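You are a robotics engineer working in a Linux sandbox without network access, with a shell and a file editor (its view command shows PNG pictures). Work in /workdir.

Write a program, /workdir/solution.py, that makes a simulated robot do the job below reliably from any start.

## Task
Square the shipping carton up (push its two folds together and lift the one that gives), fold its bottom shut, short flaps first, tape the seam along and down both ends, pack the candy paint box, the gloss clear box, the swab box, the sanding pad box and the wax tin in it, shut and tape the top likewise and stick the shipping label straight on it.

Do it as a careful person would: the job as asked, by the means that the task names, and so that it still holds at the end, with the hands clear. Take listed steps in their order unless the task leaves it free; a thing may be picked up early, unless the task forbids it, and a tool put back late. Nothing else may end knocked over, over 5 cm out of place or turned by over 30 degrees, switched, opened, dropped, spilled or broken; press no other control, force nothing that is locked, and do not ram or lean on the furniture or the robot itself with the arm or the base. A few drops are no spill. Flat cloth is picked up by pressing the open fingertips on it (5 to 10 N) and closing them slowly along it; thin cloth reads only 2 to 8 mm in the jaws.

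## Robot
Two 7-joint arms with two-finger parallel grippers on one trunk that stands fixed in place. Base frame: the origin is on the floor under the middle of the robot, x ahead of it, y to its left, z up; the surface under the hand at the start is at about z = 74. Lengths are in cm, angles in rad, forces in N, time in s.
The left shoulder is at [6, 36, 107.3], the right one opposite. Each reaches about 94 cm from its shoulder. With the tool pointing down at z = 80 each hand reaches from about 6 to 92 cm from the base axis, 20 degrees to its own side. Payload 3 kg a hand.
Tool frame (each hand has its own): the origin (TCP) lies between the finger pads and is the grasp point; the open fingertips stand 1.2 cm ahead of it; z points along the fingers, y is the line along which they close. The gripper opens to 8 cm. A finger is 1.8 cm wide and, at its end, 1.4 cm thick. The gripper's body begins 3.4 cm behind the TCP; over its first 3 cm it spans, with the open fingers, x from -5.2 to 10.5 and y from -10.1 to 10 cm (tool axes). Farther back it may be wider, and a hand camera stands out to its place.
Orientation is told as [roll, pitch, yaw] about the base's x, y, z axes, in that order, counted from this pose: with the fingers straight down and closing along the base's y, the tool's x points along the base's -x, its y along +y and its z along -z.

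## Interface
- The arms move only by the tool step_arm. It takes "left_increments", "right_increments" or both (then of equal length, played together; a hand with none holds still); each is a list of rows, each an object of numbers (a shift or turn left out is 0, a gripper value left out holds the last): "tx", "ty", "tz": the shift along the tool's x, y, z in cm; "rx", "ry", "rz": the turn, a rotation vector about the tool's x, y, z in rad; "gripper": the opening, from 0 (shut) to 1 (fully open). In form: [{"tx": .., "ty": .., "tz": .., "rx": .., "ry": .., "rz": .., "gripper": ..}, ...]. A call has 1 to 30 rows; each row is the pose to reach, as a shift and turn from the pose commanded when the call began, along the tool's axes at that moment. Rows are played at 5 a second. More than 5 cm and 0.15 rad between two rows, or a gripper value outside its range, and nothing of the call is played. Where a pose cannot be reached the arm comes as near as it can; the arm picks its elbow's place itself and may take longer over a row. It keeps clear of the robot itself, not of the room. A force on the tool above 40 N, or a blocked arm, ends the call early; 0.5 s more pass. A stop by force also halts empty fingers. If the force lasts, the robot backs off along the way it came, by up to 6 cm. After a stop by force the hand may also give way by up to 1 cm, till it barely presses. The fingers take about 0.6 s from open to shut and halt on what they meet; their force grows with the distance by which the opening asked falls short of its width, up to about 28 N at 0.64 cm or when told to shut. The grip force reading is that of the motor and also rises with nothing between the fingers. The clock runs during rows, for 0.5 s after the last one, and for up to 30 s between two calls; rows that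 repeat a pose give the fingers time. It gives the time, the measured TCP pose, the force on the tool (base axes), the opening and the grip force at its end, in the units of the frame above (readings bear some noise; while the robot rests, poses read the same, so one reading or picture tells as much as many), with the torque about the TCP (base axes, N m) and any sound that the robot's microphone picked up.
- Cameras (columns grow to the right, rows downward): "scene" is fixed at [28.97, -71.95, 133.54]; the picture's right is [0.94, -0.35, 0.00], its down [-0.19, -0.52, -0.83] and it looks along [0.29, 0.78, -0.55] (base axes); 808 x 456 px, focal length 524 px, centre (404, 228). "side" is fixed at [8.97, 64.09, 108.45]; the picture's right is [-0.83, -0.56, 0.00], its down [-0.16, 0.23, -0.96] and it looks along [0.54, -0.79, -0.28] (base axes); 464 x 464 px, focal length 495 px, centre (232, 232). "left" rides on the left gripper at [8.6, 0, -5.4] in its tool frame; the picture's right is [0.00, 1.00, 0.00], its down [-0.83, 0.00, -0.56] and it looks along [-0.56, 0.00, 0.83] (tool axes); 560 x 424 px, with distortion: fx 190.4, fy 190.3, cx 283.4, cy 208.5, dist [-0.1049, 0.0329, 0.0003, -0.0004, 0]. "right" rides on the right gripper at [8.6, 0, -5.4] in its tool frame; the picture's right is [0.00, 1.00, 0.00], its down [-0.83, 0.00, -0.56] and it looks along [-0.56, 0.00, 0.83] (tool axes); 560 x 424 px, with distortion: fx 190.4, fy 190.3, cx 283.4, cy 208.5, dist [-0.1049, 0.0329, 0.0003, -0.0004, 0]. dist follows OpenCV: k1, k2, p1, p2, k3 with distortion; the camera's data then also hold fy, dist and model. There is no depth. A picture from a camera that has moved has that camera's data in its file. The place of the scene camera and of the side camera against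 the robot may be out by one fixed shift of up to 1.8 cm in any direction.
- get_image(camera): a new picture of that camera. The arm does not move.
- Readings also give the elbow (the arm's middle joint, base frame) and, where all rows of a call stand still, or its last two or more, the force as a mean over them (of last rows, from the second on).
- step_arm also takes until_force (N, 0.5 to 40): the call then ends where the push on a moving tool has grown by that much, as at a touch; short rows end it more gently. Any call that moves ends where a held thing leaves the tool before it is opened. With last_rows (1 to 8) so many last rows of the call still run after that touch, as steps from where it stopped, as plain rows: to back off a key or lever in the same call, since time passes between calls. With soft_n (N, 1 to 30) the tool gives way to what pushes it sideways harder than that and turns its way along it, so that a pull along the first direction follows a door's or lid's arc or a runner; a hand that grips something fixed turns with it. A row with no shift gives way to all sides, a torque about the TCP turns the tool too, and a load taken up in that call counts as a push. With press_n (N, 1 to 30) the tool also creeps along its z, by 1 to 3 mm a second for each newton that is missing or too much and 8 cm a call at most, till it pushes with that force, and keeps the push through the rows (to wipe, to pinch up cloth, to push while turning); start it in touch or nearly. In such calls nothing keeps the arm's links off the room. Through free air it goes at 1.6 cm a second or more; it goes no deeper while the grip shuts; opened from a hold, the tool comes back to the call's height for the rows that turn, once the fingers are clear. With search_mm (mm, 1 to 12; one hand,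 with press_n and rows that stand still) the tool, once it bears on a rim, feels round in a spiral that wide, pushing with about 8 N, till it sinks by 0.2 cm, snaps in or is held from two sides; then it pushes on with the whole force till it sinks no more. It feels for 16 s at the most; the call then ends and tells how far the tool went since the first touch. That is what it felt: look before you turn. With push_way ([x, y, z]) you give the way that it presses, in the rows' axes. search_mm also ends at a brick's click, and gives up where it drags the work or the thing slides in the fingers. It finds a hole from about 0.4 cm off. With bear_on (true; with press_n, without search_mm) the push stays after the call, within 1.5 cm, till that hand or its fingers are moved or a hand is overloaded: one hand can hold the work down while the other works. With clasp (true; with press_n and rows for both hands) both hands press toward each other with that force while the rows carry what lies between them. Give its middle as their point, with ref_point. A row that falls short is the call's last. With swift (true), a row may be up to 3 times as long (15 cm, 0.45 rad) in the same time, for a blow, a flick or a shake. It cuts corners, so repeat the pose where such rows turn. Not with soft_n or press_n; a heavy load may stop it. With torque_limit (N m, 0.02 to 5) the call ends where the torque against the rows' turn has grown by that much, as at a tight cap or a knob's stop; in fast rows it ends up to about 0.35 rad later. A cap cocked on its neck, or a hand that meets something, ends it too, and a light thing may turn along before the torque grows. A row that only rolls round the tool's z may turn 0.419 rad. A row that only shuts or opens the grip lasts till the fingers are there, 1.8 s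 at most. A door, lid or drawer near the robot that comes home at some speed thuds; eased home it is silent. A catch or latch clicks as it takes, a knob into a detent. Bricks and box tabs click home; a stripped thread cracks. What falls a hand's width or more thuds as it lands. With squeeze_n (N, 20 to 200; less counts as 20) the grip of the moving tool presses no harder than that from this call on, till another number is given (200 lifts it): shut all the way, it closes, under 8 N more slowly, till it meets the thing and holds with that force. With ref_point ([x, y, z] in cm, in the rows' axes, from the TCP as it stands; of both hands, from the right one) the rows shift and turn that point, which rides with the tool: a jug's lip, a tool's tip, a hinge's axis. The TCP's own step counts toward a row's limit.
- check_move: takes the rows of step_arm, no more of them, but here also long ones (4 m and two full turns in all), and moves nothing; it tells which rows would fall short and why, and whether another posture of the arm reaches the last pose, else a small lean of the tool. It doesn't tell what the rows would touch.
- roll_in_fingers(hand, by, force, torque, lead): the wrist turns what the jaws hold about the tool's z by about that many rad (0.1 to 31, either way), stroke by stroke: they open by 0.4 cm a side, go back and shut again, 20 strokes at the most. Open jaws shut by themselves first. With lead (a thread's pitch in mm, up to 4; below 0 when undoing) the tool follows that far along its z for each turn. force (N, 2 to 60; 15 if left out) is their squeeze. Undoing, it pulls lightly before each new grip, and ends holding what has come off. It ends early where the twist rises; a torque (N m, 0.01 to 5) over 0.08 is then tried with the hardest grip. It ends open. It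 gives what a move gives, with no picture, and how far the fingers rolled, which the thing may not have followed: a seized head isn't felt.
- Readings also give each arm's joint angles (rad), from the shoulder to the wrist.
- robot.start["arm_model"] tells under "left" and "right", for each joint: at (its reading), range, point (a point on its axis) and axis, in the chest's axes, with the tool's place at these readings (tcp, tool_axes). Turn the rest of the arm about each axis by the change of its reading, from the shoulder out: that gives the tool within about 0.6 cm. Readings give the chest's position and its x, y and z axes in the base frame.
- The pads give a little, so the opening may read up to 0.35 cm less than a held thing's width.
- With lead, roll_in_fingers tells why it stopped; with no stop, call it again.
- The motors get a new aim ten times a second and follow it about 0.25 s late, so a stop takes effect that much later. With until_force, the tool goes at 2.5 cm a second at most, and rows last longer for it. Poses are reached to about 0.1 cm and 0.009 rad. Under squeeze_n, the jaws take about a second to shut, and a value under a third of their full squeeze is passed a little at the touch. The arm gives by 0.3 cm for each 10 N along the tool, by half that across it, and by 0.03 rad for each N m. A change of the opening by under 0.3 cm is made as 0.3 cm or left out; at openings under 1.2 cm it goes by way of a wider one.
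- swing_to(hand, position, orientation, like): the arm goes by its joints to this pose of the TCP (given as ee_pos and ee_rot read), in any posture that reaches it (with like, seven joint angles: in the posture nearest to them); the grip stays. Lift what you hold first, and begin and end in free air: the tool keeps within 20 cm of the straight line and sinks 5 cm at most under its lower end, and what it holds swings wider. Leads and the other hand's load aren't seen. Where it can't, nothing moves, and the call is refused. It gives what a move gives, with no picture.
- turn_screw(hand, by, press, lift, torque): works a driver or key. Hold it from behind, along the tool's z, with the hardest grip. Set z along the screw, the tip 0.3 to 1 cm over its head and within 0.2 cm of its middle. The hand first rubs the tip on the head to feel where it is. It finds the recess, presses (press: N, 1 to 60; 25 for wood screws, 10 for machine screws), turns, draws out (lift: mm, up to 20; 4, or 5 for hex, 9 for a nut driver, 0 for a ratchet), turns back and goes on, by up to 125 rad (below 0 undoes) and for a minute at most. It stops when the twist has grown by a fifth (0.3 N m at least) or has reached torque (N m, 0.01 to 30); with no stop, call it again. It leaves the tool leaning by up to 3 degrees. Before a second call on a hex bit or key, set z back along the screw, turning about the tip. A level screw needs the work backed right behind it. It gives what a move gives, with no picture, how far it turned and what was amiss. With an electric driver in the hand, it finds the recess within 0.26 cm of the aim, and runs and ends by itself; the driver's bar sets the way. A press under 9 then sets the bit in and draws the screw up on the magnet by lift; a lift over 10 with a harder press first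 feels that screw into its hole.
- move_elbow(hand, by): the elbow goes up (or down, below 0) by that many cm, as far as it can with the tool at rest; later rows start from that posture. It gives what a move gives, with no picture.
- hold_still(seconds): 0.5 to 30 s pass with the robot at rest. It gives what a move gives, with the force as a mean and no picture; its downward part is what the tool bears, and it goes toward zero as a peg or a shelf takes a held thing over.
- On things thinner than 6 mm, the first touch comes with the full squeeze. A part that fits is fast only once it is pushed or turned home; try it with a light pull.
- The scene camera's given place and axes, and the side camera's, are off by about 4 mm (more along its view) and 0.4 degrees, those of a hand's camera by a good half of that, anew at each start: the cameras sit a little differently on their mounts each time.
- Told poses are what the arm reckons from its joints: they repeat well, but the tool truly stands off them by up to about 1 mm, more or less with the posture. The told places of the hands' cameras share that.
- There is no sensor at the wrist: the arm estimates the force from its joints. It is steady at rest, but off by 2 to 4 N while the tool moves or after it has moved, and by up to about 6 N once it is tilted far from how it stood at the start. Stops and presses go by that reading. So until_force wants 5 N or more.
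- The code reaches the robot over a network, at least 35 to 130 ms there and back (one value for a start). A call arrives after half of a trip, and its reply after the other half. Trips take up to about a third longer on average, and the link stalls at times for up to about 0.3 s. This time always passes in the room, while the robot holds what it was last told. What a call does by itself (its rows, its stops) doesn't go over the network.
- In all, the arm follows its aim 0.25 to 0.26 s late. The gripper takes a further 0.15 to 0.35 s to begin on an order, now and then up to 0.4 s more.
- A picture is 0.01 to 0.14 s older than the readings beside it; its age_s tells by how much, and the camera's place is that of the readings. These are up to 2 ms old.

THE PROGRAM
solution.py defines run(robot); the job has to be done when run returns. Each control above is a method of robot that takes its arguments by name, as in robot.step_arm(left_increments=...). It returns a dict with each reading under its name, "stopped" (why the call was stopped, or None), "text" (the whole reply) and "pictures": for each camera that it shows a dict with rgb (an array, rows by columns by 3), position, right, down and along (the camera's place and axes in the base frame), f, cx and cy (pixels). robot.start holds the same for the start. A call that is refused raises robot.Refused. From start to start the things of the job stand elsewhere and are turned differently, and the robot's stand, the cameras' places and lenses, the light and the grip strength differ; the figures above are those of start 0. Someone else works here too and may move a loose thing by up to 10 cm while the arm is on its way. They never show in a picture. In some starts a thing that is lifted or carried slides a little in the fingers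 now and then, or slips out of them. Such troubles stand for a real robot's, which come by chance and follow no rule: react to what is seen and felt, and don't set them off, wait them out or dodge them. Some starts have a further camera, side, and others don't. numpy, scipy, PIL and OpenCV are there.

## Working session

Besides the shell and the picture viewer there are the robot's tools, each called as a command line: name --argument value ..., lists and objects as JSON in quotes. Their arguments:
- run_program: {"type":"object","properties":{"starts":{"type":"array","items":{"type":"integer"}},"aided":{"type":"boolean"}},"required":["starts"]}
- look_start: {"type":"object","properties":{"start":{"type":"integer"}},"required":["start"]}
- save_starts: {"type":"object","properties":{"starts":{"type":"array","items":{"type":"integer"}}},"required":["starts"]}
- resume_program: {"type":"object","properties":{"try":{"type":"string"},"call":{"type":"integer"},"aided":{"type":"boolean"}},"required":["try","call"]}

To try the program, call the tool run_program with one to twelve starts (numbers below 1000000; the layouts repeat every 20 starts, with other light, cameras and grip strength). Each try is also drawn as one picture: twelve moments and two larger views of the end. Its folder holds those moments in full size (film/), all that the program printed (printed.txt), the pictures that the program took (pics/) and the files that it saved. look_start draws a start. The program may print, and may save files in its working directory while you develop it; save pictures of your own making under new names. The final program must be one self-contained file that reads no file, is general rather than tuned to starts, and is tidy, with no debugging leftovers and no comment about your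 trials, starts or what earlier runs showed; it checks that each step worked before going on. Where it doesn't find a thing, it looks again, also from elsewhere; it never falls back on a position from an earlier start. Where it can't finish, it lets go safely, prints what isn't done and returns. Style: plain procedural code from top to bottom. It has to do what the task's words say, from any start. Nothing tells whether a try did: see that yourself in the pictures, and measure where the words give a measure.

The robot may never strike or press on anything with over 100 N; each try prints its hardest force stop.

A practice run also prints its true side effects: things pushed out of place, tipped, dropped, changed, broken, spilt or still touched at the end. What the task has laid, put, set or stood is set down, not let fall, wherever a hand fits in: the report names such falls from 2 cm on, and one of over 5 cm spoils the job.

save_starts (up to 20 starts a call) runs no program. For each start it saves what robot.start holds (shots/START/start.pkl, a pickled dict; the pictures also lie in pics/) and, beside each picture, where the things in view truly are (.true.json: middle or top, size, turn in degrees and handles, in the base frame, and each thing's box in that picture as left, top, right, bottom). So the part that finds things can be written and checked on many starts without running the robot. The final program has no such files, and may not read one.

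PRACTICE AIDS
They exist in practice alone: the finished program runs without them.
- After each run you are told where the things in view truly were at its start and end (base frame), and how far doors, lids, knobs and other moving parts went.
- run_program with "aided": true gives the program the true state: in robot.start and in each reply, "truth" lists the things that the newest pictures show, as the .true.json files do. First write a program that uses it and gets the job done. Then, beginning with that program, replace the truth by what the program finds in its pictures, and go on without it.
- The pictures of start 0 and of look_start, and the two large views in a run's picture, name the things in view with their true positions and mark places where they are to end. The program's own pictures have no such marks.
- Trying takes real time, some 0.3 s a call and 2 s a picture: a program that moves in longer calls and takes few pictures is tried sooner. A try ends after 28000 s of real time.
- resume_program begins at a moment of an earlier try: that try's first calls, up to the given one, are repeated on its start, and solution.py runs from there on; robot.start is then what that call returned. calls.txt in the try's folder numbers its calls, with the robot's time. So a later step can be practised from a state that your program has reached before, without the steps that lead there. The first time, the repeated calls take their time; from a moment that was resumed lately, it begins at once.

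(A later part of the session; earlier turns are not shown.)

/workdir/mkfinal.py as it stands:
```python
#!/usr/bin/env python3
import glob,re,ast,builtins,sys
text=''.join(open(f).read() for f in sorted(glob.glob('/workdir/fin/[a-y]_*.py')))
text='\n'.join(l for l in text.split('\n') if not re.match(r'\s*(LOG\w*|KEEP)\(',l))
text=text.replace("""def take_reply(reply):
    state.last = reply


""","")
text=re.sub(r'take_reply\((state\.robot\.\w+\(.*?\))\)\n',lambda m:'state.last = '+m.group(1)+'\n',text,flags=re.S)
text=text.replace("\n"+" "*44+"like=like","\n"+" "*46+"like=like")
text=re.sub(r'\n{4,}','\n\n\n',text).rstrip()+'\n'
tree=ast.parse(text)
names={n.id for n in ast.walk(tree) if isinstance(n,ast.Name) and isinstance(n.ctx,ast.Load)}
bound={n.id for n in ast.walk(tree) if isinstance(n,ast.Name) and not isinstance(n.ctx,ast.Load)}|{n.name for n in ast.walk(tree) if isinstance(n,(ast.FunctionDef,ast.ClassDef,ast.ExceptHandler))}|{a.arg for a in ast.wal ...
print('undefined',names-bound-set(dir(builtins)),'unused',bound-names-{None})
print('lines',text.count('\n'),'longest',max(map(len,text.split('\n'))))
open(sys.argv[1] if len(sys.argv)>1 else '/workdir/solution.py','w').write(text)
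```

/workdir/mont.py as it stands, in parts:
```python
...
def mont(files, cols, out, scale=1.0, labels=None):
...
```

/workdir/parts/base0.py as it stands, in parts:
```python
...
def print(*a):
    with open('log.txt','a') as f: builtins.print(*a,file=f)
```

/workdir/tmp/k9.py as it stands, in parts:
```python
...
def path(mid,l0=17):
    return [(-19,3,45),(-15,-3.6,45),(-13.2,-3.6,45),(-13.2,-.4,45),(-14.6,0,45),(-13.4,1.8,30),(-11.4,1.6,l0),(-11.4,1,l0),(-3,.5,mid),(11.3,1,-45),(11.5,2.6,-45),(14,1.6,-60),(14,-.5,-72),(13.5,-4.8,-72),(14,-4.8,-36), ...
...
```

run_program --starts '[36,23]' --aided true

```text
start 36: the program ran to its end; ended at 435 s after 163 calls; force stops 0; side effects: none; picture: runs/099_start36/film.png
truly, at the start (base frame, cm): shipping carton middle [48.1, -6.5, 74.2], turned -90.0 degrees; candy paint box middle [40.6, 25.0, 76.7], turned 0.0 degrees; shipping carton inside top [43.6, -6.5, 82.8], turned -90.0 degrees; gloss clear box middle [56.6, 25.0, 76.7], turned 0.0 degrees; swab box middle [39.1, 15.0, 75.9], turned 0.0 degrees; sanding pad box middle [50.4, 15.0, 76.3], turned 0.0 degrees; wax tin middle [60.8, 15.0, 76.1], turned -90.0 degrees; shipping label middle [69.0, -28.0, 81.5], turned -90.0 degrees; shipping carton back top flap middle [57.5, -23.5, 75.2], turned to 0.0 degrees (shut 90.0, open 0.0); shipping carton back wall middle [48.1, -23.5, 75.2], turned to 178.0 degrees (shut 90.0, open 0.0); shipping carton right wall middle [48.1, -27.0, 74.5], turned to 2.0 degrees (shut 90.0, open 0.0); shipping carton front top flap middle [57.5, -6.5, 74.2], turned to 0.0 degrees (shut 90.0, open 0.0); label feeder middle [71.6, -28.0, 77.7], turned -90.0 degrees; goods board middle [49.6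, 19.5, 74.4], turned -90.0 degrees; shipping carton left top flap middle [57.1, -3.0, 74.9], turned to 0.0 degrees (shut 90.0, open 0.0); shipping carton back bottom flap middle [38.7, -23.5, 75.2], turned to 0.0 degrees (shut 90.0, open 0.0)
truly, at the end (base frame, cm): shipping carton middle [42.3, -11.6, 87.6], turned -80.0 degrees; candy paint box middle [40.6, 25.0, 76.7], turned 0.0 degrees; shipping carton inside top [50.8, -10.1, 92.1], turned -80.0 degrees; gloss clear box middle [56.6, 25.0, 76.7], turned 0.0 degrees; swab box middle [39.1, 15.0, 75.9], turned 0.0 degrees; sanding pad box middle [50.4, 15.0, 76.3], turned 0.0 degrees; wax tin middle [60.8, 15.0, 76.1], turned -90.0 degrees; shipping label middle [69.0, -28.0, 81.5], turned -90.0 degrees; shipping carton front bottom flap middle [45.4, -11.0, 95.7], turned to 47.0 degrees (shut 90.0, open 0.0); shipping carton right bottom flap middle [52.3, -17.9, 92.3], turned to 89.8 degrees (shut 90.0, open 0.0); shipping carton left bottom flap middle [49.4, -2.4, 92.4], turned to 89.5 degrees (shut 90.0, open 0.0); shipping carton back bottom flap middle [56.3, -9.3, 95.7], turned to 47.1 degrees (shut 90.0, open 0.0); shipping carton right wall middle [53.0, -22.2, 87.6], turned to 89.2 degrees (shut 90.0, open 0.0); shipping carton left wall middle [48.7, 1.8, 87.6], turned to 89.2 degrees (shut 90.0, open 0.0); shipping carton back wall middle [59.4, -8.7, 87.6], turned to 90.8 degrees (shut 90.0, open 0.0); shipping carton right top flap middle [53.0, -22.2, 78.7], turned to -0.0 degrees (shut 90.0, open 0.0)
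truly, parts that move: shipping carton back top flap turns from 90 (shut) to 0 (open) degrees: 0 at the start, 0 to 1.6 on the way, 1.5 at the end; shipping carton back wall turns from 90 (shut) to 0 (open) degrees: 178 at the start, 45 to 178 on the way, 90.8 at the end; shipping carton right wall turns from 90 (shut) to 0 (open) degrees: 2 at the start, 2 to 135 on the way, 89.2 at the end; shipping carton front top flap turns from 90 (shut) to 0 (open) degrees: 0 at the start, 0 to 0.9 on the way, 0.8 at the end; shipping carton left top flap turns from 90 (shut) to 0 (open) degrees: 0 at the start, 0 to 0 on the way, 0 at the end; shipping carton back bottom flap turns from 90 (shut) to 0 (open) degrees: 0 at the start, 0 to 81.3 on the way, 47.1 at the end; shipping carton left wall turns from 90 (shut) to 0 (open) degrees: 2 at the start, 2 to 135 on the way, 89.2 at the end; shipping carton right bottom flap turns from 90 (shut) to 0 (open) degrees: -0 at the start, -0 to 147.6 on the way, 89.8 at the end

start 23: the program ran to its end; ended at 434 s after 164 calls; force stops 0; side effects: none; picture: runs/099_start23/film.png
truly, at the start (base frame, cm): shipping carton middle [46.2, -11.1, 74.2], turned -90.0 degrees; candy paint box middle [38.7, 23.3, 76.7], turned 7.0 degrees; shipping carton inside top [41.8, -11.1, 82.8], turned -90.0 degrees; gloss clear box middle [54.6, 25.4, 76.7], turned 7.0 degrees; swab box middle [38.5, 13.2, 75.9], turned 7.0 degrees; sanding pad box middle [49.7, 14.7, 76.3], turned 7.0 degrees; wax tin middle [60.0, 16.0, 76.1], turned -83.0 degrees; shipping label middle [67.9, -29.1, 81.5], turned -97.0 degrees; shipping carton back top flap middle [55.8, -28.0, 75.2], turned to 0.0 degrees (shut 90.0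, open 0.0); label feeder middle [70.5, -29.4, 77.7], turned -97.0 degrees; shipping carton back wall middle [46.4, -28.1, 75.2], turned to 178.0 degrees (shut 90.0, open 0.0); shipping carton right wall middle [46.4, -31.6, 74.5], turned to 2.0 degrees (shut 90.0, open 0.0); shipping carton front top flap middle [55.6, -11.0, 74.2], turned to 0.0 degrees (shut 90.0, open 0.0); goods board middle [48.3, 19.0, 74.4], turned -83.0 degrees; shipping carton left top flap middle [55.2, -7.5, 74.9], turned to 0.0 degrees (shut 90.0, open 0.0); red tape gun middle [50.7, -47.6, 76.9], turned 4.0 degrees
truly, at the end (base frame, cm): shipping carton middle [42.7, -11.4, 87.6], turned -79.0 degrees; candy paint box middle [38.7, 23.3, 76.7], turned 7.0 degrees; shipping carton inside top [51.2, -9.8, 92.1], turned -79.0 degrees; gloss clear box middle [54.6, 25.4, 76.7], turned 7.0 degrees; swab box middle [38.5, 13.2, 75.9], turned 7.0 degrees; sanding pad box middle [49.7, 14.7, 76.3], turned 7.0 degrees; wax tin middle [60.0, 16.0, 76.1], turned -83.0 degrees; shipping label middle [67.9, -29.1, 81.5], turned -97.0 degrees; shipping carton front bottom flap middle [45.9, -10.8, 95.6], turned to 48.3 degrees (shut 90.0, open 0.0); shipping carton left bottom flap middle [49.7, -2.2, 92.3], turned to 89.7 degrees (shut 90.0, open 0.0); shipping carton right bottom flap middle [52.8, -17.7, 92.3], turned to 90.2 degrees (shut 90.0, open 0.0); shipping carton back bottom flap middle [56.6, -9.1, 95.6], turned to 48.7 degrees (shut 90.0, open 0.0); shipping carton left wall middle [49.0, 2.0, 87.6], turned to 88.9 degrees (shut 90.0, open 0.0); shipping carton right wall middle [53.5, -21.9, 87.6], turned to 88.9 degrees (shut 90.0, open 0.0); shipping carton back wall middle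 [59.8, -8.5, 87.6], turned to 91.1 degrees (shut 90.0, open 0.0); shipping carton left top flap middle [49.0, 2.0, 78.7], turned to 0.0 degrees (shut 90.0, open 0.0)
truly, parts that move: shipping carton back top flap turns from 90 (shut) to 0 (open) degrees: 0 at the start, 0 to 2 on the way, 2 at the end; shipping carton back wall turns from 90 (shut) to 0 (open) degrees: 178 at the start, 45 to 178 on the way, 91.1 at the end; shipping carton right wall turns from 90 (shut) to 0 (open) degrees: 2 at the start, 2 to 135 on the way, 88.9 at the end; shipping carton front top flap turns from 90 (shut) to 0 (open) degrees: 0 at the start, -0.4 to 1 on the way, -0.4 at the end; shipping carton left top flap turns from 90 (shut) to 0 (open) degrees: 0 at the start, 0 to 0 on the way, 0 at the end; shipping carton right bottom flap turns from 90 (shut) to 0 (open) degrees: -0 at the start, -0 to 148.1 on the way, 90.2 at the end; shipping carton back bottom flap turns from 90 (shut) to 0 (open) degrees: 0 at the start, 0 to 83.8 on the way, 48.7 at the end; shipping carton left bottom flap turns from 90 (shut) to 0 (open) degrees: 0 at the start, 0 to 147.4 on the way, 89.7 at the end
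```

```bash
cd /workdir && for d in runs/099_*; do sed -n '1,/## stand/p' $d/log.txt | cut -c1-140; done; ./mkfinal.py && python3 -c "import ast;ast.parse(open('solution.py').read())" && grep -n "LOG\|truth\|KEEP\|TR()" solution.py; sed -n 128,160p solution.py
```

```text
## square 0.0 call  
 v2 the carton 0 [46.8,-19.2,0.2] q .49 .32 .33 .30 .29 .28 .29 .21 .27 err [0.6,0.4,0.2] [2.0] bB=0 bT=0 fB=0 lB=0 rB=-0
 v4 the carton 0 [44.6,-15.1,0.5] q .48 .33 .31 .29 .29 .26 .27 .23 .30 err [0.4,0.4,-0.5] [2.0] bB=0 fB=0 lB=0 lT=0 rB=0
pinch 27.15 0.99 L[-0.4,26.3,6.1] R[-0.3,-24.8,4.5]
 v6 the carton 40 [44.8,-23.3,-0.7] q .27 .31 .35 .45 .33 .31 .31 .28 .26 err [0.5,1.9,-0.7] [39.4] bB=0 bT=0 lB=0 lT=0 rB=0
 v8 the carton 90 [44.8,-16.5,-0.6] q .19 .20 .20 .21 .24 .25 .29 .42 .44 err [0.4,0.1,-0.6] [89.9] bB=0 bT=0 lB=0 lT=0 rB=0
 v10 the carton 80 [44.7,-17.5,-0.1] q .42 err [0.3,-0.9,-0.1] [89.9] bB=0 bT=0 lB=0 lT=0 rB=0
## square the carton up 0.0 call  
 v12 the carton 90 [44.8,-15.3,0.5] q .20 .19 .19 .20 .25 .26 .30 .39 .46 err [0.4,-0.3,0.5] [93.2] bB=0 bT=0 lB=0 rB=0 rT=-0
## stand it on its top flaps 237.8 call  
## square 0.0 call  
 v2 the carton 0 [48.2,-14.5,0.1] q .46 .32 .31 .28 .24 .27 .29 .21 .29 err [0.1,0.5,0.1] [2.0] bB=0 fB=0 lB=0 lT=0 rB=-0
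 v4 the carton 0 [44.9,-15.0,-0.9] q .48 .32 .33 .29 .30 .26 .27 .16 .30 err [0.1,0.5,0.1] [2.0] bB=0 bT=0 fB=0 lB=0 rB=0
pinch 28.5 1.08 L[-0.3,27.9,6.7] R[0.5,-28.8,2.2]
 v6 the carton 40 [44.9,-23.4,-0.3] q .28 .31 .36 .44 .34 .32 .31 .28 .26 err [0.1,1.6,-0.3] [39.0] bB=0 bT=0 lB=0 lT=0 rB=-0
 v8 the carton 90 [44.9,-15.3,-0.2] q .21 .22 .20 .22 .25 .25 .29 .42 .44 err [0.1,0.2,-0.2] [89.8] bB=0 bT=0 lB=0 lT=0 rB=-0
 v10 the carton 80 [44.8,-16.5,-0.0] q .42 err [0.0,-1.0,-0.0] [89.8] bB=0 bT=0 lB=0 lT=0 rB=-0
## square the carton up 0.0 call  
 v12 the carton 90 [44.9,-14.5,0.6] q .21 .22 .19 .21 .25 .25 .26 .38 .45 err [0.1,-0.2,0.9] [93.3] bB=0 bT=0 lB=0 rB=-0 rT=-0
## stand it on its top flaps 238.2 call  
undefined set() unused {'run', '_'}
lines 1516 longest 126
    return np.linalg.norm(other[0] - one[0]), Rotation.from_matrix(one[1].T @ other[1]).magnitude()


# ---------------------------------------------------------------- moving the arms

def measured(hand):
    turn = Rotation.from_euler('xyz', state.last[hand + '_ee_rot']).as_matrix()
    return np.array(state.last[hand + '_ee_pos']), turn @ DOWN


def force(hand):
    return np.array(state.last[hand + '_wrist_force'])


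def opening(hand):
    return state.last[hand + '_gripper_width']


def rows_through(waypoints, step, turn):
    """Fill a list of {hand: pose} with poses in between, so that no row is longer than step and turn."""
    rows, now = [], dict(state.aim)
    for goal in waypoints:
        gaps = [apart(now[hand], pose) for hand, pose in goal.items()]
        count = max(1, int(np.ceil(max(max(far / step, twist / turn) for far, twist in gaps) - 1e-6)))
        rows += [{hand: between(now[hand], pose, k / count) for hand, pose in goal.items()}
                 for k in range(1, count + 1)]
        now.update(goal)
    return rows


def follow(waypoints, grip=None, step=4.0, turn=0.14, may_stop=False, **options):
    """Move one hand or both through waypoints, with the fingers opened to grip (cm). True if they got there."""
    rows = rows_through(waypoints, step, turn)
```

run_program --starts '[40,41,42,43,44,45]'

```text
start 40: the program ran to its end; ended at 1395 s after 639 calls; force stops 1, the hardest at 40 N; side effects: none; picture: runs/100_start40/film.png
truly, at the start (base frame, cm): shipping carton middle [53.0, -6.8, 74.2], turned -113.0 degrees; candy paint box middle [42.0, 25.0, 76.7], turned 0.0 degrees; shipping carton inside top [48.9, -5.0, 82.8], turned -113.0 degrees; gloss clear box middle [58.0, 24.9, 76.7], turned 0.0 degrees; swab box middle [40.4, 15.0, 75.9], turned 0.0 degrees; sanding pad box middle [51.7, 14.9, 76.3], turned 0.0 degrees; wax tin middle [62.1, 14.9, 76.1], turned -90.0 degrees; shipping label middle [68.5, -29.9, 81.5], turned -95.0 degrees; shipping carton back wall middle [46.3, -22.4, 75.2], turned to 178.0 degrees (shut 90.0, open 0.0); shipping carton back top flap middle [54.9, -26.1, 75.2], turned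 to 0.0 degrees (shut 90.0, open 0.0); shipping carton right wall middle [44.9, -25.6, 74.5], turned to 2.0 degrees (shut 90.0, open 0.0); shipping carton back bottom flap middle [37.7, -18.7, 75.2], turned to 0.0 degrees (shut 90.0, open 0.0); shipping carton right top flap middle [53.2, -29.2, 74.5], turned to -0.0 degrees (shut 90.0, open 0.0); shipping carton right bottom flap middle [36.7, -22.0, 74.5], turned to -0.0 degrees (shut 90.0, open 0.0); shipping carton front top flap middle [61.7, -10.5, 74.2], turned to 0.0 degrees (shut 90.0, open 0.0); shipping carton left wall middle [54.4, -3.6, 74.9], turned to 2.0 degrees (shut 90.0, open 0.0)
truly, at the end (base frame, cm): shipping carton middle [58.6, -5.5, 79.2], turned -91.0 degrees; candy paint box middle [52.4, -3.3, 76.5], turned 0.0 degrees; shipping carton inside top [50.0, -5.4, 74.8], turned -91.0 degrees; gloss clear box middle [47.8, -7.7, 76.5], turned 1.0 degrees; swab box middle [54.0, -5.4, 79.5], turned 1.0 degrees; sanding pad box middle [45.4, -5.9, 79.9], turned 0.0 degrees; wax tin middle [52.8, -5.2, 81.9], turned -9.0 degrees; shipping label middle [45.8, -8.0, 84.5], turned 0.0 degrees; shipping carton right top flap middle [49.8, -13.5, 83.9], turned to 89.9 degrees (shut 90.0, open 0.0); shipping carton left top flap middle [50.2, 2.2, 83.9], turned to 89.9 degrees (shut 90.0, open 0.0); shipping carton back top flap middle [45.6, -5.9, 84.3], turned to 90.1 degrees (shut 90.0, open 0.0); shipping carton front top flap middle [54.3, -5.4, 84.3], turned to 90.2 degrees (shut 90.0, open 0.0); shipping carton right wall middle [49.8, -17.8, 79.2], turned to 88.2 degrees (shut 90.0, open 0.0); shipping carton left wall middle [50.1, 6.5, 79.2], turned to 88.2 degrees (shut 90.0, open 0.0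); shipping carton back wall middle [41.3, -5.8, 79.2], turned to 91.8 degrees (shut 90.0, open 0.0); shipping carton right bottom flap middle [49.8, -13.5, 74.5], turned to 89.7 degrees (shut 90.0, open 0.0)
truly, parts that move: shipping carton back wall turns from 90 (shut) to 0 (open) degrees: 178 at the start, 45.3 to 178 on the way, 91.8 at the end; shipping carton back top flap turns from 90 (shut) to 0 (open) degrees: 0 at the start, -0.1 to 90.3 on the way, 90.1 at the end; shipping carton right wall turns from 90 (shut) to 0 (open) degrees: 2 at the start, 2 to 134.7 on the way, 88.2 at the end; shipping carton back bottom flap turns from 90 (shut) to 0 (open) degrees: 0 at the start, 0 to 90.3 on the way, 90 at the end; shipping carton right top flap turns from 90 (shut) to 0 (open) degrees: -0 at the start, -0 to 147.3 on the way, 89.9 at the end; shipping carton right bottom flap turns from 90 (shut) to 0 (open) degrees: -0 at the start, -0 to 147.3 on the way, 89.7 at the end; shipping carton front top flap turns from 90 (shut) to 0 (open) degrees: 0 at the start, 0 to 90.3 on the way, 90.2 at the end; shipping carton left wall turns from 90 (shut) to 0 (open) degrees: 2 at the start, 2 to 134.7 on the way, 88.2 at the end
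The carton is packed, taped and labelled.

start 41: the program ran to its end; ended at 1638 s after 759 calls; force stops 0; side effects: none; picture: runs/100_start41/film.png
truly, at the start (base frame, cm): shipping carton middle [43.8, -8.6, 74.2], turned -90.0 degrees; candy paint box middle [42.9, 25.0, 76.7], turned -1.0 degrees; shipping carton inside top [39.4, -8.6, 82.8], turned -90.0 degrees; gloss clear box middle [58.9, 24.6, 76.7], turned -1.0 degrees; swab box middle [41.1, 15.0, 75.9], turned -1.0 degrees; sanding pad box middle [52.4, 14.7, 76.3], turned -1.0 degrees; wax tin middle [62.8, 14.5, 76.1], turned -91.0 degrees; shipping label middle [71.5, -27.0, 81.5], turned -104.0 degrees; goods board middle [51.7, 19.3, 74.4], turned -91.0 degrees; shipping carton back top flap middle [53.2, -25.5, 75.2], turned to 0.0 degrees (shut 90.0, open 0.0); label feeder middle [74.0, -27.6, 77.7], turned -104.0 degrees; shipping carton right top flap middle [52.8, -29.1, 74.5], turned to -0.0 degrees (shut 90.0, open 0.0); shipping carton back wall middle [43.8, -25.5, 75.2], turned to 178.0 degrees (shut 90.0, open 0.0); shipping carton front top flap middle [53.2, -8.6, 74.2], turned to 0.0 degrees (shut 90.0, open 0.0); shipping carton left top flap middle [52.8, -5.0, 74.9], turned to 0.0 degrees (shut 90.0, open 0.0); shipping carton left wall middle [43.8, -5.0, 74.9], turned to 2.0 degrees (shut 90.0, open 0.0)
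truly, at the end (base frame, cm): shipping carton middle [58.7, -5.3, 79.2], turned -91.0 degrees; candy paint box middle [52.7, -3.1, 76.5], turned 1.0 degrees; shipping carton inside top [50.0, -5.2, 74.8], turned -91.0 degrees; gloss clear box middle [47.6, -7.5, 76.4], turned 0.0 degrees; swab box middle [54.1, -5.2, 79.5], turned -1.0 degrees; sanding pad box middle [45.6, -5.9, 79.9], turned -1.0 degrees; wax tin middle [52.9, -5.2, 81.9], turned -11.0 degrees; shipping label middle [45.9, -8.0, 84.5], turned 0.0 degrees; shipping carton right top flap middle [49.7, -13.4, 83.9], turned to 90.1 degrees (shut 90.0, open 0.0); shipping carton left top flap middle [50.2, 2.3, 83.9], turned to 89.9 degrees (shut 90.0, open 0.0); shipping carton back top flap middle [45.6, -5.8, 84.3], turned to 90.0 degrees (shut 90.0, open 0.0); shipping carton front top flap middle [54.3, -5.3, 84.3], turned to 90.2 degrees (shut 90.0, open 0.0); shipping carton right wall middle [49.8, -17.7, 79.2], turned to 87.8 degrees (shut 90.0, open 0.0); shipping carton left wall middle [50.1, 6.6, 79.2], turned to 87.8 degrees (shut 90.0, open 0.0); shipping carton back wall middle [41.3, -5.8, 79.2], turned to 92.2 degrees (shut 90.0, open 0.0); shipping carton right bottom flap middle [49.7, -13.4, 74.5], turned to 89.7 degrees (shut 90.0, open 0.0)
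truly, parts that move: shipping carton back top flap turns from 90 (shut) to 0 (open) degrees: 0 at the start, -0.1 to 90.3 on the way, 90 at the end; shipping carton right top flap turns from 90 (shut) to 0 (open) degrees: -0 at the start, -0 to 149.2 on the way, 90.1 at the end; shipping carton back wall turns from 90 (shut) to 0 (open) degrees: 178 at the start, 45 to 178 on the way, 92.2 at the end; shipping carton front top flap turns from 90 (shut) to 0 (open) degrees: 0 at the start, -0.2 to 90.3 on the way, 90.2 at the end; shipping carton left top flap turns from 90 (shut) to 0 (open) degrees: 0 at the start, 0 to 145.4 on the way, 89.9 at the end; shipping carton left wall turns from 90 (shut) to 0 (open) degrees: 2 at the start, 2 to 135 on the way, 87.8 at the end; shipping carton right wall turns from 90 (shut) to 0 (open) degrees: 2 at the start, 2 to 135 on the way, 87.8 at the end; shipping carton right bottom flap turns from 90 (shut) to 0 (open) degrees: -0 at the start, -0 to 151.4 on the way, 89.7 at the end
Trouble while trying to tape the bottom: the tape gun slid in the fingers
Trouble while trying to pack the sanding pad box: the sanding pad box was not found
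The carton is packed, taped and labelled.

start 42: the program ran to its end; ended at 1970 s after 824 calls; force stops 0; side effects: pk candy was dropped, not set down; candy paint box was let fall 7 cm into its place; picture: runs/100_start42/film.png
truly, at the start (base frame, cm): shipping carton middle [45.4, -9.1, 74.2], turned -97.0 degrees; candy paint box middle [43.2, 26.9, 76.7], turned -11.0 degrees; shipping carton inside top [41.0, -8.6, 82.8], turned -97.0 degrees; gloss clear box middle [58.9, 23.8, 76.7], turned -11.0 degrees; swab box middle [39.8, 17.4, 75.9], turned -11.0 degrees; sanding pad box middle [50.9, 15.2, 76.3], turned -11.0 degrees; wax tin middle [61.1, 13.2, 76.1], turned -101.0 degrees; shipping label middle [69.0, -29.7, 81.5], turned -84.0 degrees; shipping carton back wall middle [43.4, -26.0, 75.2], turned to 178.0 degrees (shut 90.0, open 0.0); shipping carton back top flap middle [52.7, -27.1, 75.2], turned to 0.0 degrees (shut 90.0, open 0.0); goods board middle [51.0, 19.8, 74.4], turned -101.0 degrees; shipping carton right wall middle [43.0, -29.5, 74.5], turned to 2.0 degrees (shut 90.0, open 0.0); shipping carton back bottom flap middle [34.1, -24.8, 75.2], turned to 0.0 degrees (shut 90.0, open 0.0); shipping carton right bottom flap middle [34.0, -28.4, 74.5], turned to -0.0 degrees (shut 90.0, open 0.0); shipping carton front top flap middle [54.7, -10.2, 74.2], turned to 0.0 degrees (shut 90.0, open 0.0); red tape gun middle [47.6, -45.4, 76.9], turned 2.0 degrees
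truly, at the end (base frame, cm): shipping carton middle [59.9, -8.4, 79.2], turned -79.0 degrees; candy paint box middle [54.3, -9.2, 76.2], turned 10.0 degrees; shipping carton inside top [51.4, -10.0, 74.8], turned -79.0 degrees; gloss clear box middle [49.6, -15.5, 76.7], turned -9.0 degrees; swab box middle [55.7, -8.8, 79.2], turned 11.0 degrees; sanding pad box middle [47.4, -10.6, 80.0], turned 13.0 degrees; wax tin middle [54.9, -9.2, 81.6], turned -6.0 degrees; shipping label middle [69.0, -29.7, 81.5], turned -84.0 degrees; red tape gun middle [47.7, -45.0, 76.9], turned 2.0 degrees; shipping carton right top flap middle [52.9, -18.0, 84.9], turned to 76.6 degrees (shut 90.0, open 0.0); shipping carton right wall middle [53.7, -22.1, 79.2], turned to 89.3 degrees (shut 90.0, open 0.0); goods board middle [51.0, 19.8, 74.4], turned -101.0 degrees; shipping carton back top flap middle [43.0, -11.8, 88.6], turned to 1.4 degrees (shut 90.0, open 0.0); label feeder middle [71.6, -29.5, 77.7], turned -84.0 degrees; shipping carton right bottom flap middle [52.9, -17.8, 74.5], turned to 89.7 degrees (shut 90.0, open 0.0); shipping carton front top flap middle [59.8, -8.4, 88.6], turned to 1.4 degrees (shut 90.0, open 0.0)
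truly, parts that move: shipping carton back wall turns from 90 (shut) to 0 (open) degrees: 178 at the start, 45.1 to 178 on the way, 90.7 at the end; shipping carton back top flap turns from 90 (shut) to 0 (open) degrees: 0 at the start, -1.9 to 7.8 on the way, 1.4 at the end; shipping carton right wall turns from 90 (shut) to 0 (open) degrees: 2 at the start, 2 to 134.9 on the way, 89.3 at the end; shipping carton back bottom flap turns from 90 (shut) to 0 (open) degrees: 0 at the start, 0 to 90.3 on the way, 90 at the end; shipping carton right bottom flap turns from 90 (shut) to 0 (open) degrees: -0 at the start, -0 to 147.4 on the way, 89.7 at the end; shipping carton front top flap turns from 90 (shut) to 0 (open) degrees: 0 at the start, -0.8 to 13.6 on the way, 1.4 at the end; shipping carton left bottom flap turns from 90 (shut) to 0 (open) degrees: 0 at the start, 0 to 146.9 on the way, 89.7 at the end; shipping carton left wall turns from 90 (shut) to 0 (open) degrees: 2 at the start, 2 to 134.9 on the way, 89.3 at the end
Trouble while trying to fold the top shut: the long flaps are blocked
Trouble while trying to fold the top shut: the long flaps are blocked
Trouble while trying to fold the top shut: the long flaps are blocked
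Trouble while trying to fold the top shut: the long flaps are blocked
Trouble while trying to fold the top shut: the long flaps are blocked
Trouble while trying to fold the top shut: the long flaps are blocked
Trouble while trying to fold the top shut: the long flaps are blocked
Trouble while trying to fold the top shut: the long flaps are blocked
Not done: fold the top shut; tape the top; stick the label on.

start 43: the program ran to its end; ended at 1388 s after 648 calls; force stops 0; side effects: none; picture: runs/100_start43/film.png
truly, at the start (base frame, cm): shipping carton middle [46.2, -11.1, 74.2], turned -90.0 degrees; candy paint box middle [38.7, 23.3, 76.7], turned 7.0 degrees; shipping carton inside top [41.8, -11.1, 82.8], turned -90.0 degrees; gloss clear box middle [54.6, 25.4, 76.7], turned 7.0 degrees; swab box middle [38.5, 13.2, 75.9], turned 7.0 degrees; sanding pad box middle [49.7, 14.7, 76.3], turned 7.0 degrees; wax tin middle [60.0, 16.0, 76.1], turned -83.0 degrees; shipping label middle [67.9, -29.1, 81.5], turned -97.0 degrees; label feeder middle [70.5, -29.4, 77.7], turned -97.0 degrees; shipping carton back top flap middle [55.8, -28.0, 75.2], turned to 0.0 degrees (shut 90.0, open 0.0); shipping carton back wall middle [46.4, -28.1, 75.2], turned to 178.0 degrees (shut 90.0, open 0.0); shipping carton front top flap middle [55.6, -11.0, 74.2], turned to 0.0 degrees (shut 90.0, open 0.0); shipping carton left top flap middle [55.2, -7.5, 74.9], turned to 0.0 degrees (shut 90.0, open 0.0); goods board middle [48.3, 19.0, 74.4], turned -83.0 degrees; red tape gun middle [50.7, -47.6, 76.9], turned 4.0 degrees; shipping carton back bottom flap middle [37.0, -28.1, 75.2], turned to 0.0 degrees (shut 90.0, open 0.0)
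truly, at the end (base frame, cm): shipping carton middle [58.7, -5.1, 79.2], turned -90.0 degrees; candy paint box middle [52.7, -2.9, 76.5], turned 0.0 degrees; shipping carton inside top [50.0, -5.1, 74.8], turned -90.0 degrees; gloss clear box middle [47.8, -7.3, 76.4], turned 0.0 degrees; swab box middle [54.0, -4.9, 79.5], turned 0.0 degrees; sanding pad box middle [45.8, -5.6, 79.9], turned 0.0 degrees; wax tin middle [52.7, -4.9, 81.9], turned -3.0 degrees; shipping label middle [46.0, -7.7, 84.5], turned 0.0 degrees; shipping carton right top flap middle [49.9, -13.1, 83.9], turned to 89.9 degrees (shut 90.0, open 0.0); shipping carton left top flap middle [50.1, 2.7, 83.9], turned to 89.9 degrees (shut 90.0, open 0.0); shipping carton back top flap middle [45.6, -5.3, 84.3], turned to 90.1 degrees (shut 90.0, open 0.0); shipping carton front top flap middle [54.4, -5.1, 84.3], turned to 90.2 degrees (shut 90.0, open 0.0); shipping carton right wall middle [49.9, -17.4, 79.2], turned to 89.1 degrees (shut 90.0, open 0.0); shipping carton left wall middle [50.1, 7.0, 79.2], turned to 89.1 degrees (shut 90.0, open 0.0); shipping carton back wall middle [41.3, -5.3, 79.2], turned to 90.9 degrees (shut 90.0, open 0.0); shipping carton left bottom flap middle [50.1, 2.7, 74.5], turned to 89.7 degrees (shut 90.0, open 0.0)
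truly, parts that move: shipping carton back top flap turns from 90 (shut) to 0 (open) degrees: 0 at the start, 0 to 90.3 on the way, 90.1 at the end; shipping carton back wall turns from 90 (shut) to 0 (open) degrees: 178 at the start, 45.1 to 178 on the way, 90.9 at the end; shipping carton front top flap turns from 90 (shut) to 0 (open) degrees: 0 at the start, 0 to 90.3 on the way, 90.2 at the end; shipping carton left top flap turns from 90 (shut) to 0 (open) degrees: 0 at the start, 0 to 147 on the way, 89.9 at the end; shipping carton back bottom flap turns from 90 (shut) to 0 (open) degrees: 0 at the start, 0 to 90.3 on the way, 90 at the end; shipping carton left wall turns from 90 (shut) to 0 (open) degrees: 2 at the start, 2 to 134.9 on the way, 89.1 at the end; shipping carton left bottom flap turns from 90 (shut) to 0 (open) degrees: 0 at the start, 0 to 149.6 on the way, 89.7 at the end; shipping carton front bottom flap turns from 90 (shut) to 0 (open) degrees: 0 at the start, 0 to 90.3 on the way, 90 at the end
The carton is packed, taped and labelled.

start 44: the program ran to its end; ended at 1486 s after 681 calls; force stops 0; side effects: none; picture: runs/100_start44/film.png
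truly, at the start (base frame, cm): shipping carton middle [45.7, -8.4, 74.2], turned -78.0 degrees; candy paint box middle [41.4, 27.1, 76.7], turned -14.0 degrees; shipping carton inside top [41.3, -9.3, 82.8], turned -78.0 degrees; gloss clear box middle [56.9, 23.3, 76.7], turned -14.0 degrees; swab box middle [37.6, 17.8, 75.9], turned -14.0 degrees; sanding pad box middle [48.5, 15.1, 76.3], turned -14.0 degrees; wax tin middle [58.6, 12.6, 76.1], turned -104.0 degrees; shipping label middle [69.7, -26.8, 81.5], turned -96.0 degrees; label feeder middle [72.3, -27.1, 77.7], turned -96.0 degrees; shipping carton back top flap middle [58.3, -23.1, 75.2], turned to 0.0 degrees (shut 90.0, open 0.0); goods board middle [48.8, 19.6, 74.4], turned -104.0 degrees; shipping carton right top flap middle [58.6, -26.7, 74.5], turned to -0.0 degrees (shut 90.0, open 0.0); shipping carton back wall middle [49.1, -25.0, 75.2], turned to 178.0 degrees (shut 90.0, open 0.0); shipping carton right wall middle [49.8, -28.5, 74.5], turned to 2.0 degrees (shut 90.0, open 0.0); red tape gun middle [48.9, -44.9, 76.9], turned 6.0 degrees; shipping carton back bottom flap middle [39.9, -26.9, 75.2], turned to 0.0 degrees (shut 90.0, open 0.0)
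truly, at the end (base frame, cm): shipping carton middle [58.9, -5.4, 79.2], turned -91.0 degrees; candy paint box middle [53.4, -3.2, 76.5], turned 0.0 degrees; shipping carton inside top [50.2, -5.3, 74.8], turned -91.0 degrees; gloss clear box middle [47.6, -7.6, 76.5], turned 0.0 degrees; swab box middle [54.4, -5.3, 79.5], turned -1.0 degrees; sanding pad box middle [45.4, -5.8, 79.9], turned -2.0 degrees; wax tin middle [53.3, -5.2, 81.9], turned -28.0 degrees; shipping label middle [46.0, -8.3, 84.5], turned 0.0 degrees; shipping carton right top flap middle [50.0, -13.4, 83.9], turned to 90.4 degrees (shut 90.0, open 0.0); shipping carton left top flap middle [50.4, 2.3, 83.9], turned to 89.9 degrees (shut 90.0, open 0.0); shipping carton back top flap middle [45.8, -5.8, 84.3], turned to 90.1 degrees (shut 90.0, open 0.0); shipping carton front top flap middle [54.5, -5.4, 84.3], turned to 90.2 degrees (shut 90.0, open 0.0); shipping carton left wall middle [50.3, 6.6, 79.2], turned to 88.2 degrees (shut 90.0, open 0.0); shipping carton right wall middle [50.1, -17.8, 79.2], turned to 88.2 degrees (shut 90.0, open 0.0); shipping carton back wall middle [41.5, -5.7, 79.2], turned to 91.8 degrees (shut 90.0, open 0.0); shipping carton right bottom flap middle [50.0, -13.4, 74.5], turned to 89.7 degrees (shut 90.0, open 0.0)
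truly, parts that move: shipping carton back top flap turns from 90 (shut) to 0 (open) degrees: 0 at the start, -0.6 to 90.3 on the way, 90.1 at the end; shipping carton right top flap turns from 90 (shut) to 0 (open) degrees: -0 at the start, -0 to 148.9 on the way, 90.4 at the end; shipping carton back wall turns from 90 (shut) to 0 (open) degrees: 178 at the start, 45.1 to 178 on the way, 91.8 at the end; shipping carton right wall turns from 90 (shut) to 0 (open) degrees: 2 at the start, 2 to 134.9 on the way, 88.2 at the end; shipping carton back bottom flap turns from 90 (shut) to 0 (open) degrees: 0 at the start, 0 to 90.3 on the way, 90 at the end; shipping carton right bottom flap turns from 90 (shut) to 0 (open) degrees: -0 at the start, -0 to 146.2 on the way, 89.7 at the end; shipping carton left bottom flap turns from 90 (shut) to 0 (open) degrees: 0 at the start, 0 to 150.2 on the way, 89.7 at the end; shipping carton left wall turns from 90 (shut) to 0 (open) degrees: 2 at the start, 2 to 134.9 on the way, 88.2 at the end
Trouble while trying to pack the candy paint box: a move ended early: stopped in row 4 (left hand): the held thing left the tool; the commanded pose is now the measured one
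The carton is packed, taped and labelled.

start 45: the program ran to its end; ended at 1928 s after 910 calls; force stops 0; side effects: none; picture: runs/100_start45/film.png
truly, at the start (base frame, cm): shipping carton middle [47.5, -3.6, 74.2], turned -87.0 degrees; candy paint box middle [42.6, 25.0, 76.7], turned 0.0 degrees; shipping carton inside top [43.0, -3.9, 82.8], turned -87.0 degrees; gloss clear box middle [58.6, 25.1, 76.7], turned 0.0 degrees; swab box middle [41.2, 15.0, 75.9], turned 0.0 degrees; sanding pad box middle [52.5, 15.1, 76.3], turned 0.0 degrees; wax tin middle [62.9, 15.2, 76.1], turned -90.0 degrees; shipping label middle [69.6, -28.5, 81.5], turned -98.0 degrees; goods board middle [51.7, 19.6, 74.4], turned -90.0 degrees; label feeder middle [72.2, -28.9, 77.7], turned -98.0 degrees; shipping carton right top flap middle [57.6, -23.6, 74.5], turned to -0.0 degrees (shut 90.0, open 0.0); shipping carton back top flap middle [57.8, -20.1, 75.2], turned to 0.0 degrees (shut 90.0, open 0.0); shipping carton right wall middle [48.6, -24.1, 74.5], turned to 2.0 degrees (shut 90.0, open 0.0); shipping carton back wall middle [48.4, -20.6, 75.2], turned to 178.0 degrees (shut 90.0, open 0.0); red tape gun middle [50.9, -48.9, 76.9], turned 2.0 degrees; shipping carton right bottom flap middle [39.6, -24.6, 74.5], turned to -0.0 degrees (shut 90.0, open 0.0)
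truly, at the end (base frame, cm): shipping carton middle [58.8, -5.6, 79.2], turned -91.0 degrees; candy paint box middle [52.9, -3.3, 76.5], turned 0.0 degrees; shipping carton inside top [50.1, -5.6, 74.8], turned -91.0 degrees; gloss clear box middle [47.9, -7.8, 76.4], turned 0.0 degrees; swab box middle [54.3, -5.4, 79.5], turned 0.0 degrees; sanding pad box middle [45.5, -6.1, 79.9], turned 0.0 degrees; wax tin middle [53.1, -5.4, 81.9], turned -10.0 degrees; shipping label middle [46.0, -8.2, 84.5], turned 0.0 degrees; shipping carton right top flap middle [49.9, -13.6, 83.9], turned to 90.6 degrees (shut 90.0, open 0.0); shipping carton left top flap middle [50.2, 2.1, 83.9], turned to 90.8 degrees (shut 90.0, open 0.0); shipping carton back top flap middle [45.7, -5.8, 84.3], turned to 90.1 degrees (shut 90.0, open 0.0); shipping carton front top flap middle [54.5, -5.6, 84.3], turned to 90.2 degrees (shut 90.0, open 0.0); shipping carton right wall middle [50.0, -17.9, 79.2], turned to 88.8 degrees (shut 90.0, open 0.0); shipping carton left wall middle [50.2, 6.5, 79.2], turned to 88.8 degrees (shut 90.0, open 0.0); shipping carton back wall middle [41.4, -5.8, 79.2], turned to 91.2 degrees (shut 90.0, open 0.0); shipping carton left bottom flap middle [50.2, 2.1, 74.5], turned to 89.7 degrees (shut 90.0, open 0.0)
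truly, parts that move: shipping carton right top flap turns from 90 (shut) to 0 (open) degrees: -0 at the start, -0 to 148.9 on the way, 90.6 at the end; shipping carton back top flap turns from 90 (shut) to 0 (open) degrees: 0 at the start, 0 to 90.3 on the way, 90.1 at the end; shipping carton right wall turns from 90 (shut) to 0 (open) degrees: 2 at the start, 2 to 134.8 on the way, 88.8 at the end; shipping carton back wall turns from 90 (shut) to 0 (open) degrees: 178 at the start, 45.2 to 178 on the way, 91.2 at the end; shipping carton right bottom flap turns from 90 (shut) to 0 (open) degrees: -0 at the start, -0 to 148 on the way, 89.7 at the end; shipping carton back bottom flap turns from 90 (shut) to 0 (open) degrees: 0 at the start, 0 to 90.3 on the way, 90 at the end; shipping carton left bottom flap turns from 90 (shut) to 0 (open) degrees: 0 at the start, 0 to 147.7 on the way, 89.7 at the end; shipping carton front bottom flap turns from 90 (shut) to 0 (open) degrees: 0 at the start, 0 to 90.3 on the way, 90 at the end
Trouble while trying to pack the candy paint box: a move ended early: stopped in row 5 (left hand): the force on the tool changed by as much as was asked; the commanded pose now lies on the row's line, as far along as the tool got
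Trouble while trying to pack the candy paint box: the candy paint box is not between the fingers
Trouble while trying to pack the candy paint box: a move ended early: stopped in row 5 (left hand): the force on the tool changed by as much as was asked; the commanded pose now lies on the row's line, as far along as the tool got
Trouble while trying to pack the candy paint box: a move ended early: stopped in row 5 (left hand): the force on the tool changed by as much as was asked; the commanded pose now lies on the row's line, as far along as the tool got
Trouble while trying to pack the candy paint box: a move ended early: stopped in row 5 (left hand): the force on the tool changed by as much as was asked; the commanded pose now lies on the row's line, as far along as the tool got
Trouble while trying to pack the candy paint box: a move ended early: stopped in row 5 (left hand): the force on the tool changed by as much as was asked; the commanded pose now lies on the row's line, as far along as the tool got
The carton is packed, taped and labelled.
```

```bash
cd /workdir && cat calls.sh; d=runs/100_start42; ls $d $d/film; grep -n "stop\|left the tool" $d/calls.txt | cut -c1-200 | head -30; head -c 600 $d/calls.txt
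```

```text
#!/bin/bash
awk -v a=$2 -v b=$3 '$2>=a && $2<=b {k=($4=="step_arm"?"S":$4=="swing_to"?"W":$4=="get_image"?"I":"H"); if(n++%8==0) printf "\n#%s@%s:",$1,$2; printf " %s%.1f",k,$2-p} {p=$2} END{print ""}' /workdir/runs/$1/calls.txt
runs/100_start42:
calls.txt
film
film.png
pics
printed.txt
solution.py

runs/100_start42/film:
00_0s.png
01_75s.png
02_143s.png
03_214s.png
04_313s.png
05_487s.png
06_674s.png
07_1033s.png
08_1214s.png
09_1426s.png
10_1765s.png
11_1970s.png
1 1.2 s swing_to
2 3.3 s swing_to
3 5.2 s swing_to
4 6.4 s swing_to
5 6.5 s get_image
6 8.9 s swing_to
7 9.0 s get_image
8 31.3 s step_arm
9 36.2 s step_arm
10 37.4 s step_arm
11 38.2 s step_arm
12 39.0 s step_arm
13 39.7 s step_arm
14 40.5 s step_arm
15 41.3 s step_arm
16 42.9 s step_arm
17 43.6 s step_arm
18 45.0 s step_arm
19 46.6 s swing_to
20 46.7 s get_image
21 48.4 s swing_to
22 50.0 s swing_to
23 51.6 s swing_to
24 53.2 s swing_to
25 53.3 s get_image
26 75.2 s step_arm
27 80.6 s step_arm
28 81.8 s step_arm
29 82.6 s step_arm
30 83.3 s step_arm
31 84.1 s step_arm
32 84.9 s step_arm
33 8
```

View /workdir/runs/100_start42/film.png

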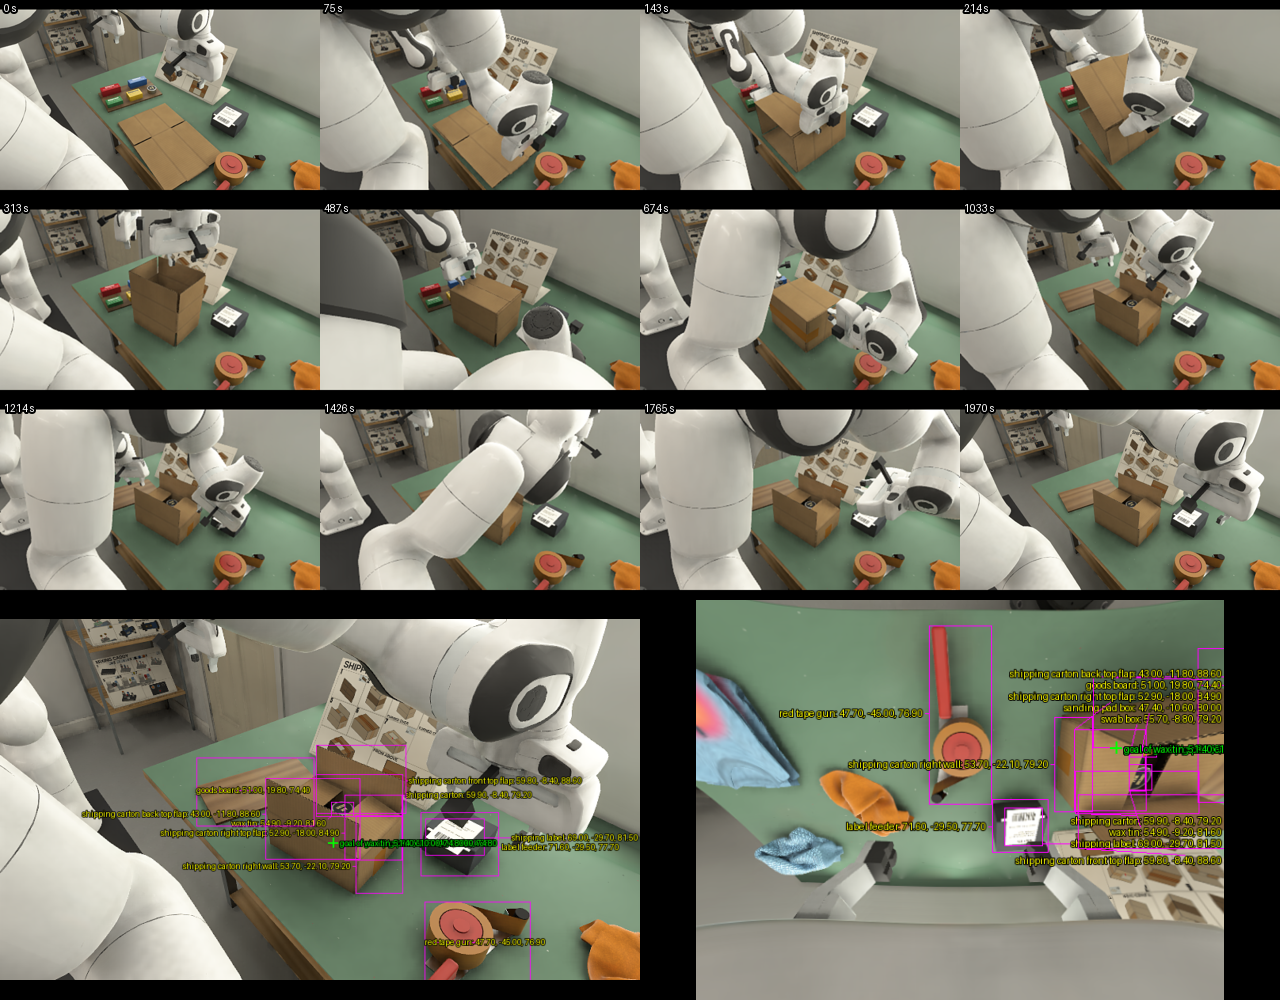

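```bash
cd /workdir && ./calls.sh 100_start42 700 830; ls runs/100_start42/pics | grep png | sed -n 40,75p | tr '\n' ' '; cat mont.py
```

```text
#296@700.5: W1.7 S2.4 I0.1 I10.4 I0.1 I3.7 I0.1 W10.5
#304@727.9: I0.1 W2.9 S1.4 S1.3 I0.0 S3.2 I0.1 S2.4
#312@740.2: S1.0 S1.6 S2.6 I0.1 S6.7 S1.4 S2.3 S1.2
#320@756.9: S0.8 S1.3 I0.1 W1.6 W1.6 I0.0 I0.1 W10.5
#328@772.2: I0.1 W3.5 W1.7 W1.7 W1.7 W1.7 S1.4 S1.1
#336@785.1: I0.1 S3.2 I0.1 S2.4 S1.0 S1.6 S2.3 I0.1
#344@802.4: S6.6 S2.8 S2.4 S1.2 S1.0 S1.3 I0.1 W1.7
#352@814.6: W1.7 W1.6 I0.2 I0.1 W10.3 I0.0 W2.7
223_right.png 270_right.png 290_right.png 294_left.png 296_right.png 297_left.png 299_right.png 336_left.png 340_right.png 341_left.png 343_right.png 344_left.png 345_right.png 347_left.png 351_left.png 353_left.png 358_left.png 366_left.png 369_left.png 370_right.png 372_left.png 380_left.png 382_left.png 388_left.png 395_left.png 399_left.png 400_right.png 402_left.png 406_left.png 409_left.png 414_left.png 421_left.png 424_left.png 425_right.png 427_left.png 436_left.png import sys, numpy as np
from PIL import Image, ImageDraw
def mont(files, cols, out, scale=1.0, labels=None):
    ims=[Image.open(f).convert('RGB') if isinstance(f,str) else Image.fromarray(f) for f in files]
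    ims=[i.resize((int(i.width*scale),int(i.height*scale)),Image.LANCZOS) for i in ims]
    w=max(i.width for i in ims); h=max(i.height for i in ims)
    rows=(len(ims)+cols-1)//cols
    M=Image.new('RGB',(w*cols,h*rows))
    for k,i in enumerate(ims):
        M.paste(i,((k%cols)*w,(k//cols)*h))
        l=labels[k] if labels else (files[k][-28:] if isinstance(files[k],str) else str(k))
        ImageDraw.Draw(M).text(((k%cols)*w+3,(k//cols)*h+3),str(l),fill=(255,0,0))
    M.save(out)
if __name__=='__main__':
    mont(sys.argv[4:],int(sys.argv[2]),sys.argv[1],float(sys.argv[3]))
```

```bash
cd /workdir && cat > picmap.py <<'EOF'
#!/usr/bin/env python3
# picmap RUN t0 t1 [scale] -> montage of the program's pictures between two times
import sys,glob,os
from mont import mont
d='runs/'+sys.argv[1]; t0,t1=map(float,sys.argv[2:4])
calls=[l.split() for l in open(d+'/calls.txt') if 'get_image' in l]
pics=sorted([p for p in glob.glob(d+'/pics/*.png') if not os.path.basename(p).startswith('000')],key=lambda p:int(os.path.basename(p).split('_')[0]))
assert len(calls)==len(pics),(len(calls),len(pics))
sel=[(c,p) for c,p in zip(calls,pics) if t0<=float(c[1])<=t1 and (len(sys.argv)<6 or sys.argv[5] in p)]
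print([(c[0],c[1],os.path.basename(p)) for c,p in sel])
mont([p for _,p in sel],min(4,len(sel)),'tmp/o.png',float(sys.argv[4]) if len(sys.argv)>4 else .6,[f'#{c[0]} {c[1]}' for c,_ in sel])
EOF
chmod +x picmap.py; ./picmap.py 100_start42 727 812 0.6 left
```

```text
[('304', '727.9', '347_left.png'), ('308', '733.5', '351_left.png'), ('310', '736.8', '353_left.png'), ('315', '744.5', '358_left.png'), ('322', '758.3', '366_left.png'), ('325', '761.5', '369_left.png'), ('328', '772.2', '372_left.png'), ('336', '785.1', '380_left.png'), ('338', '788.4', '382_left.png'), ('343', '795.8', '388_left.png'), ('350', '811.2', '395_left.png')]
```

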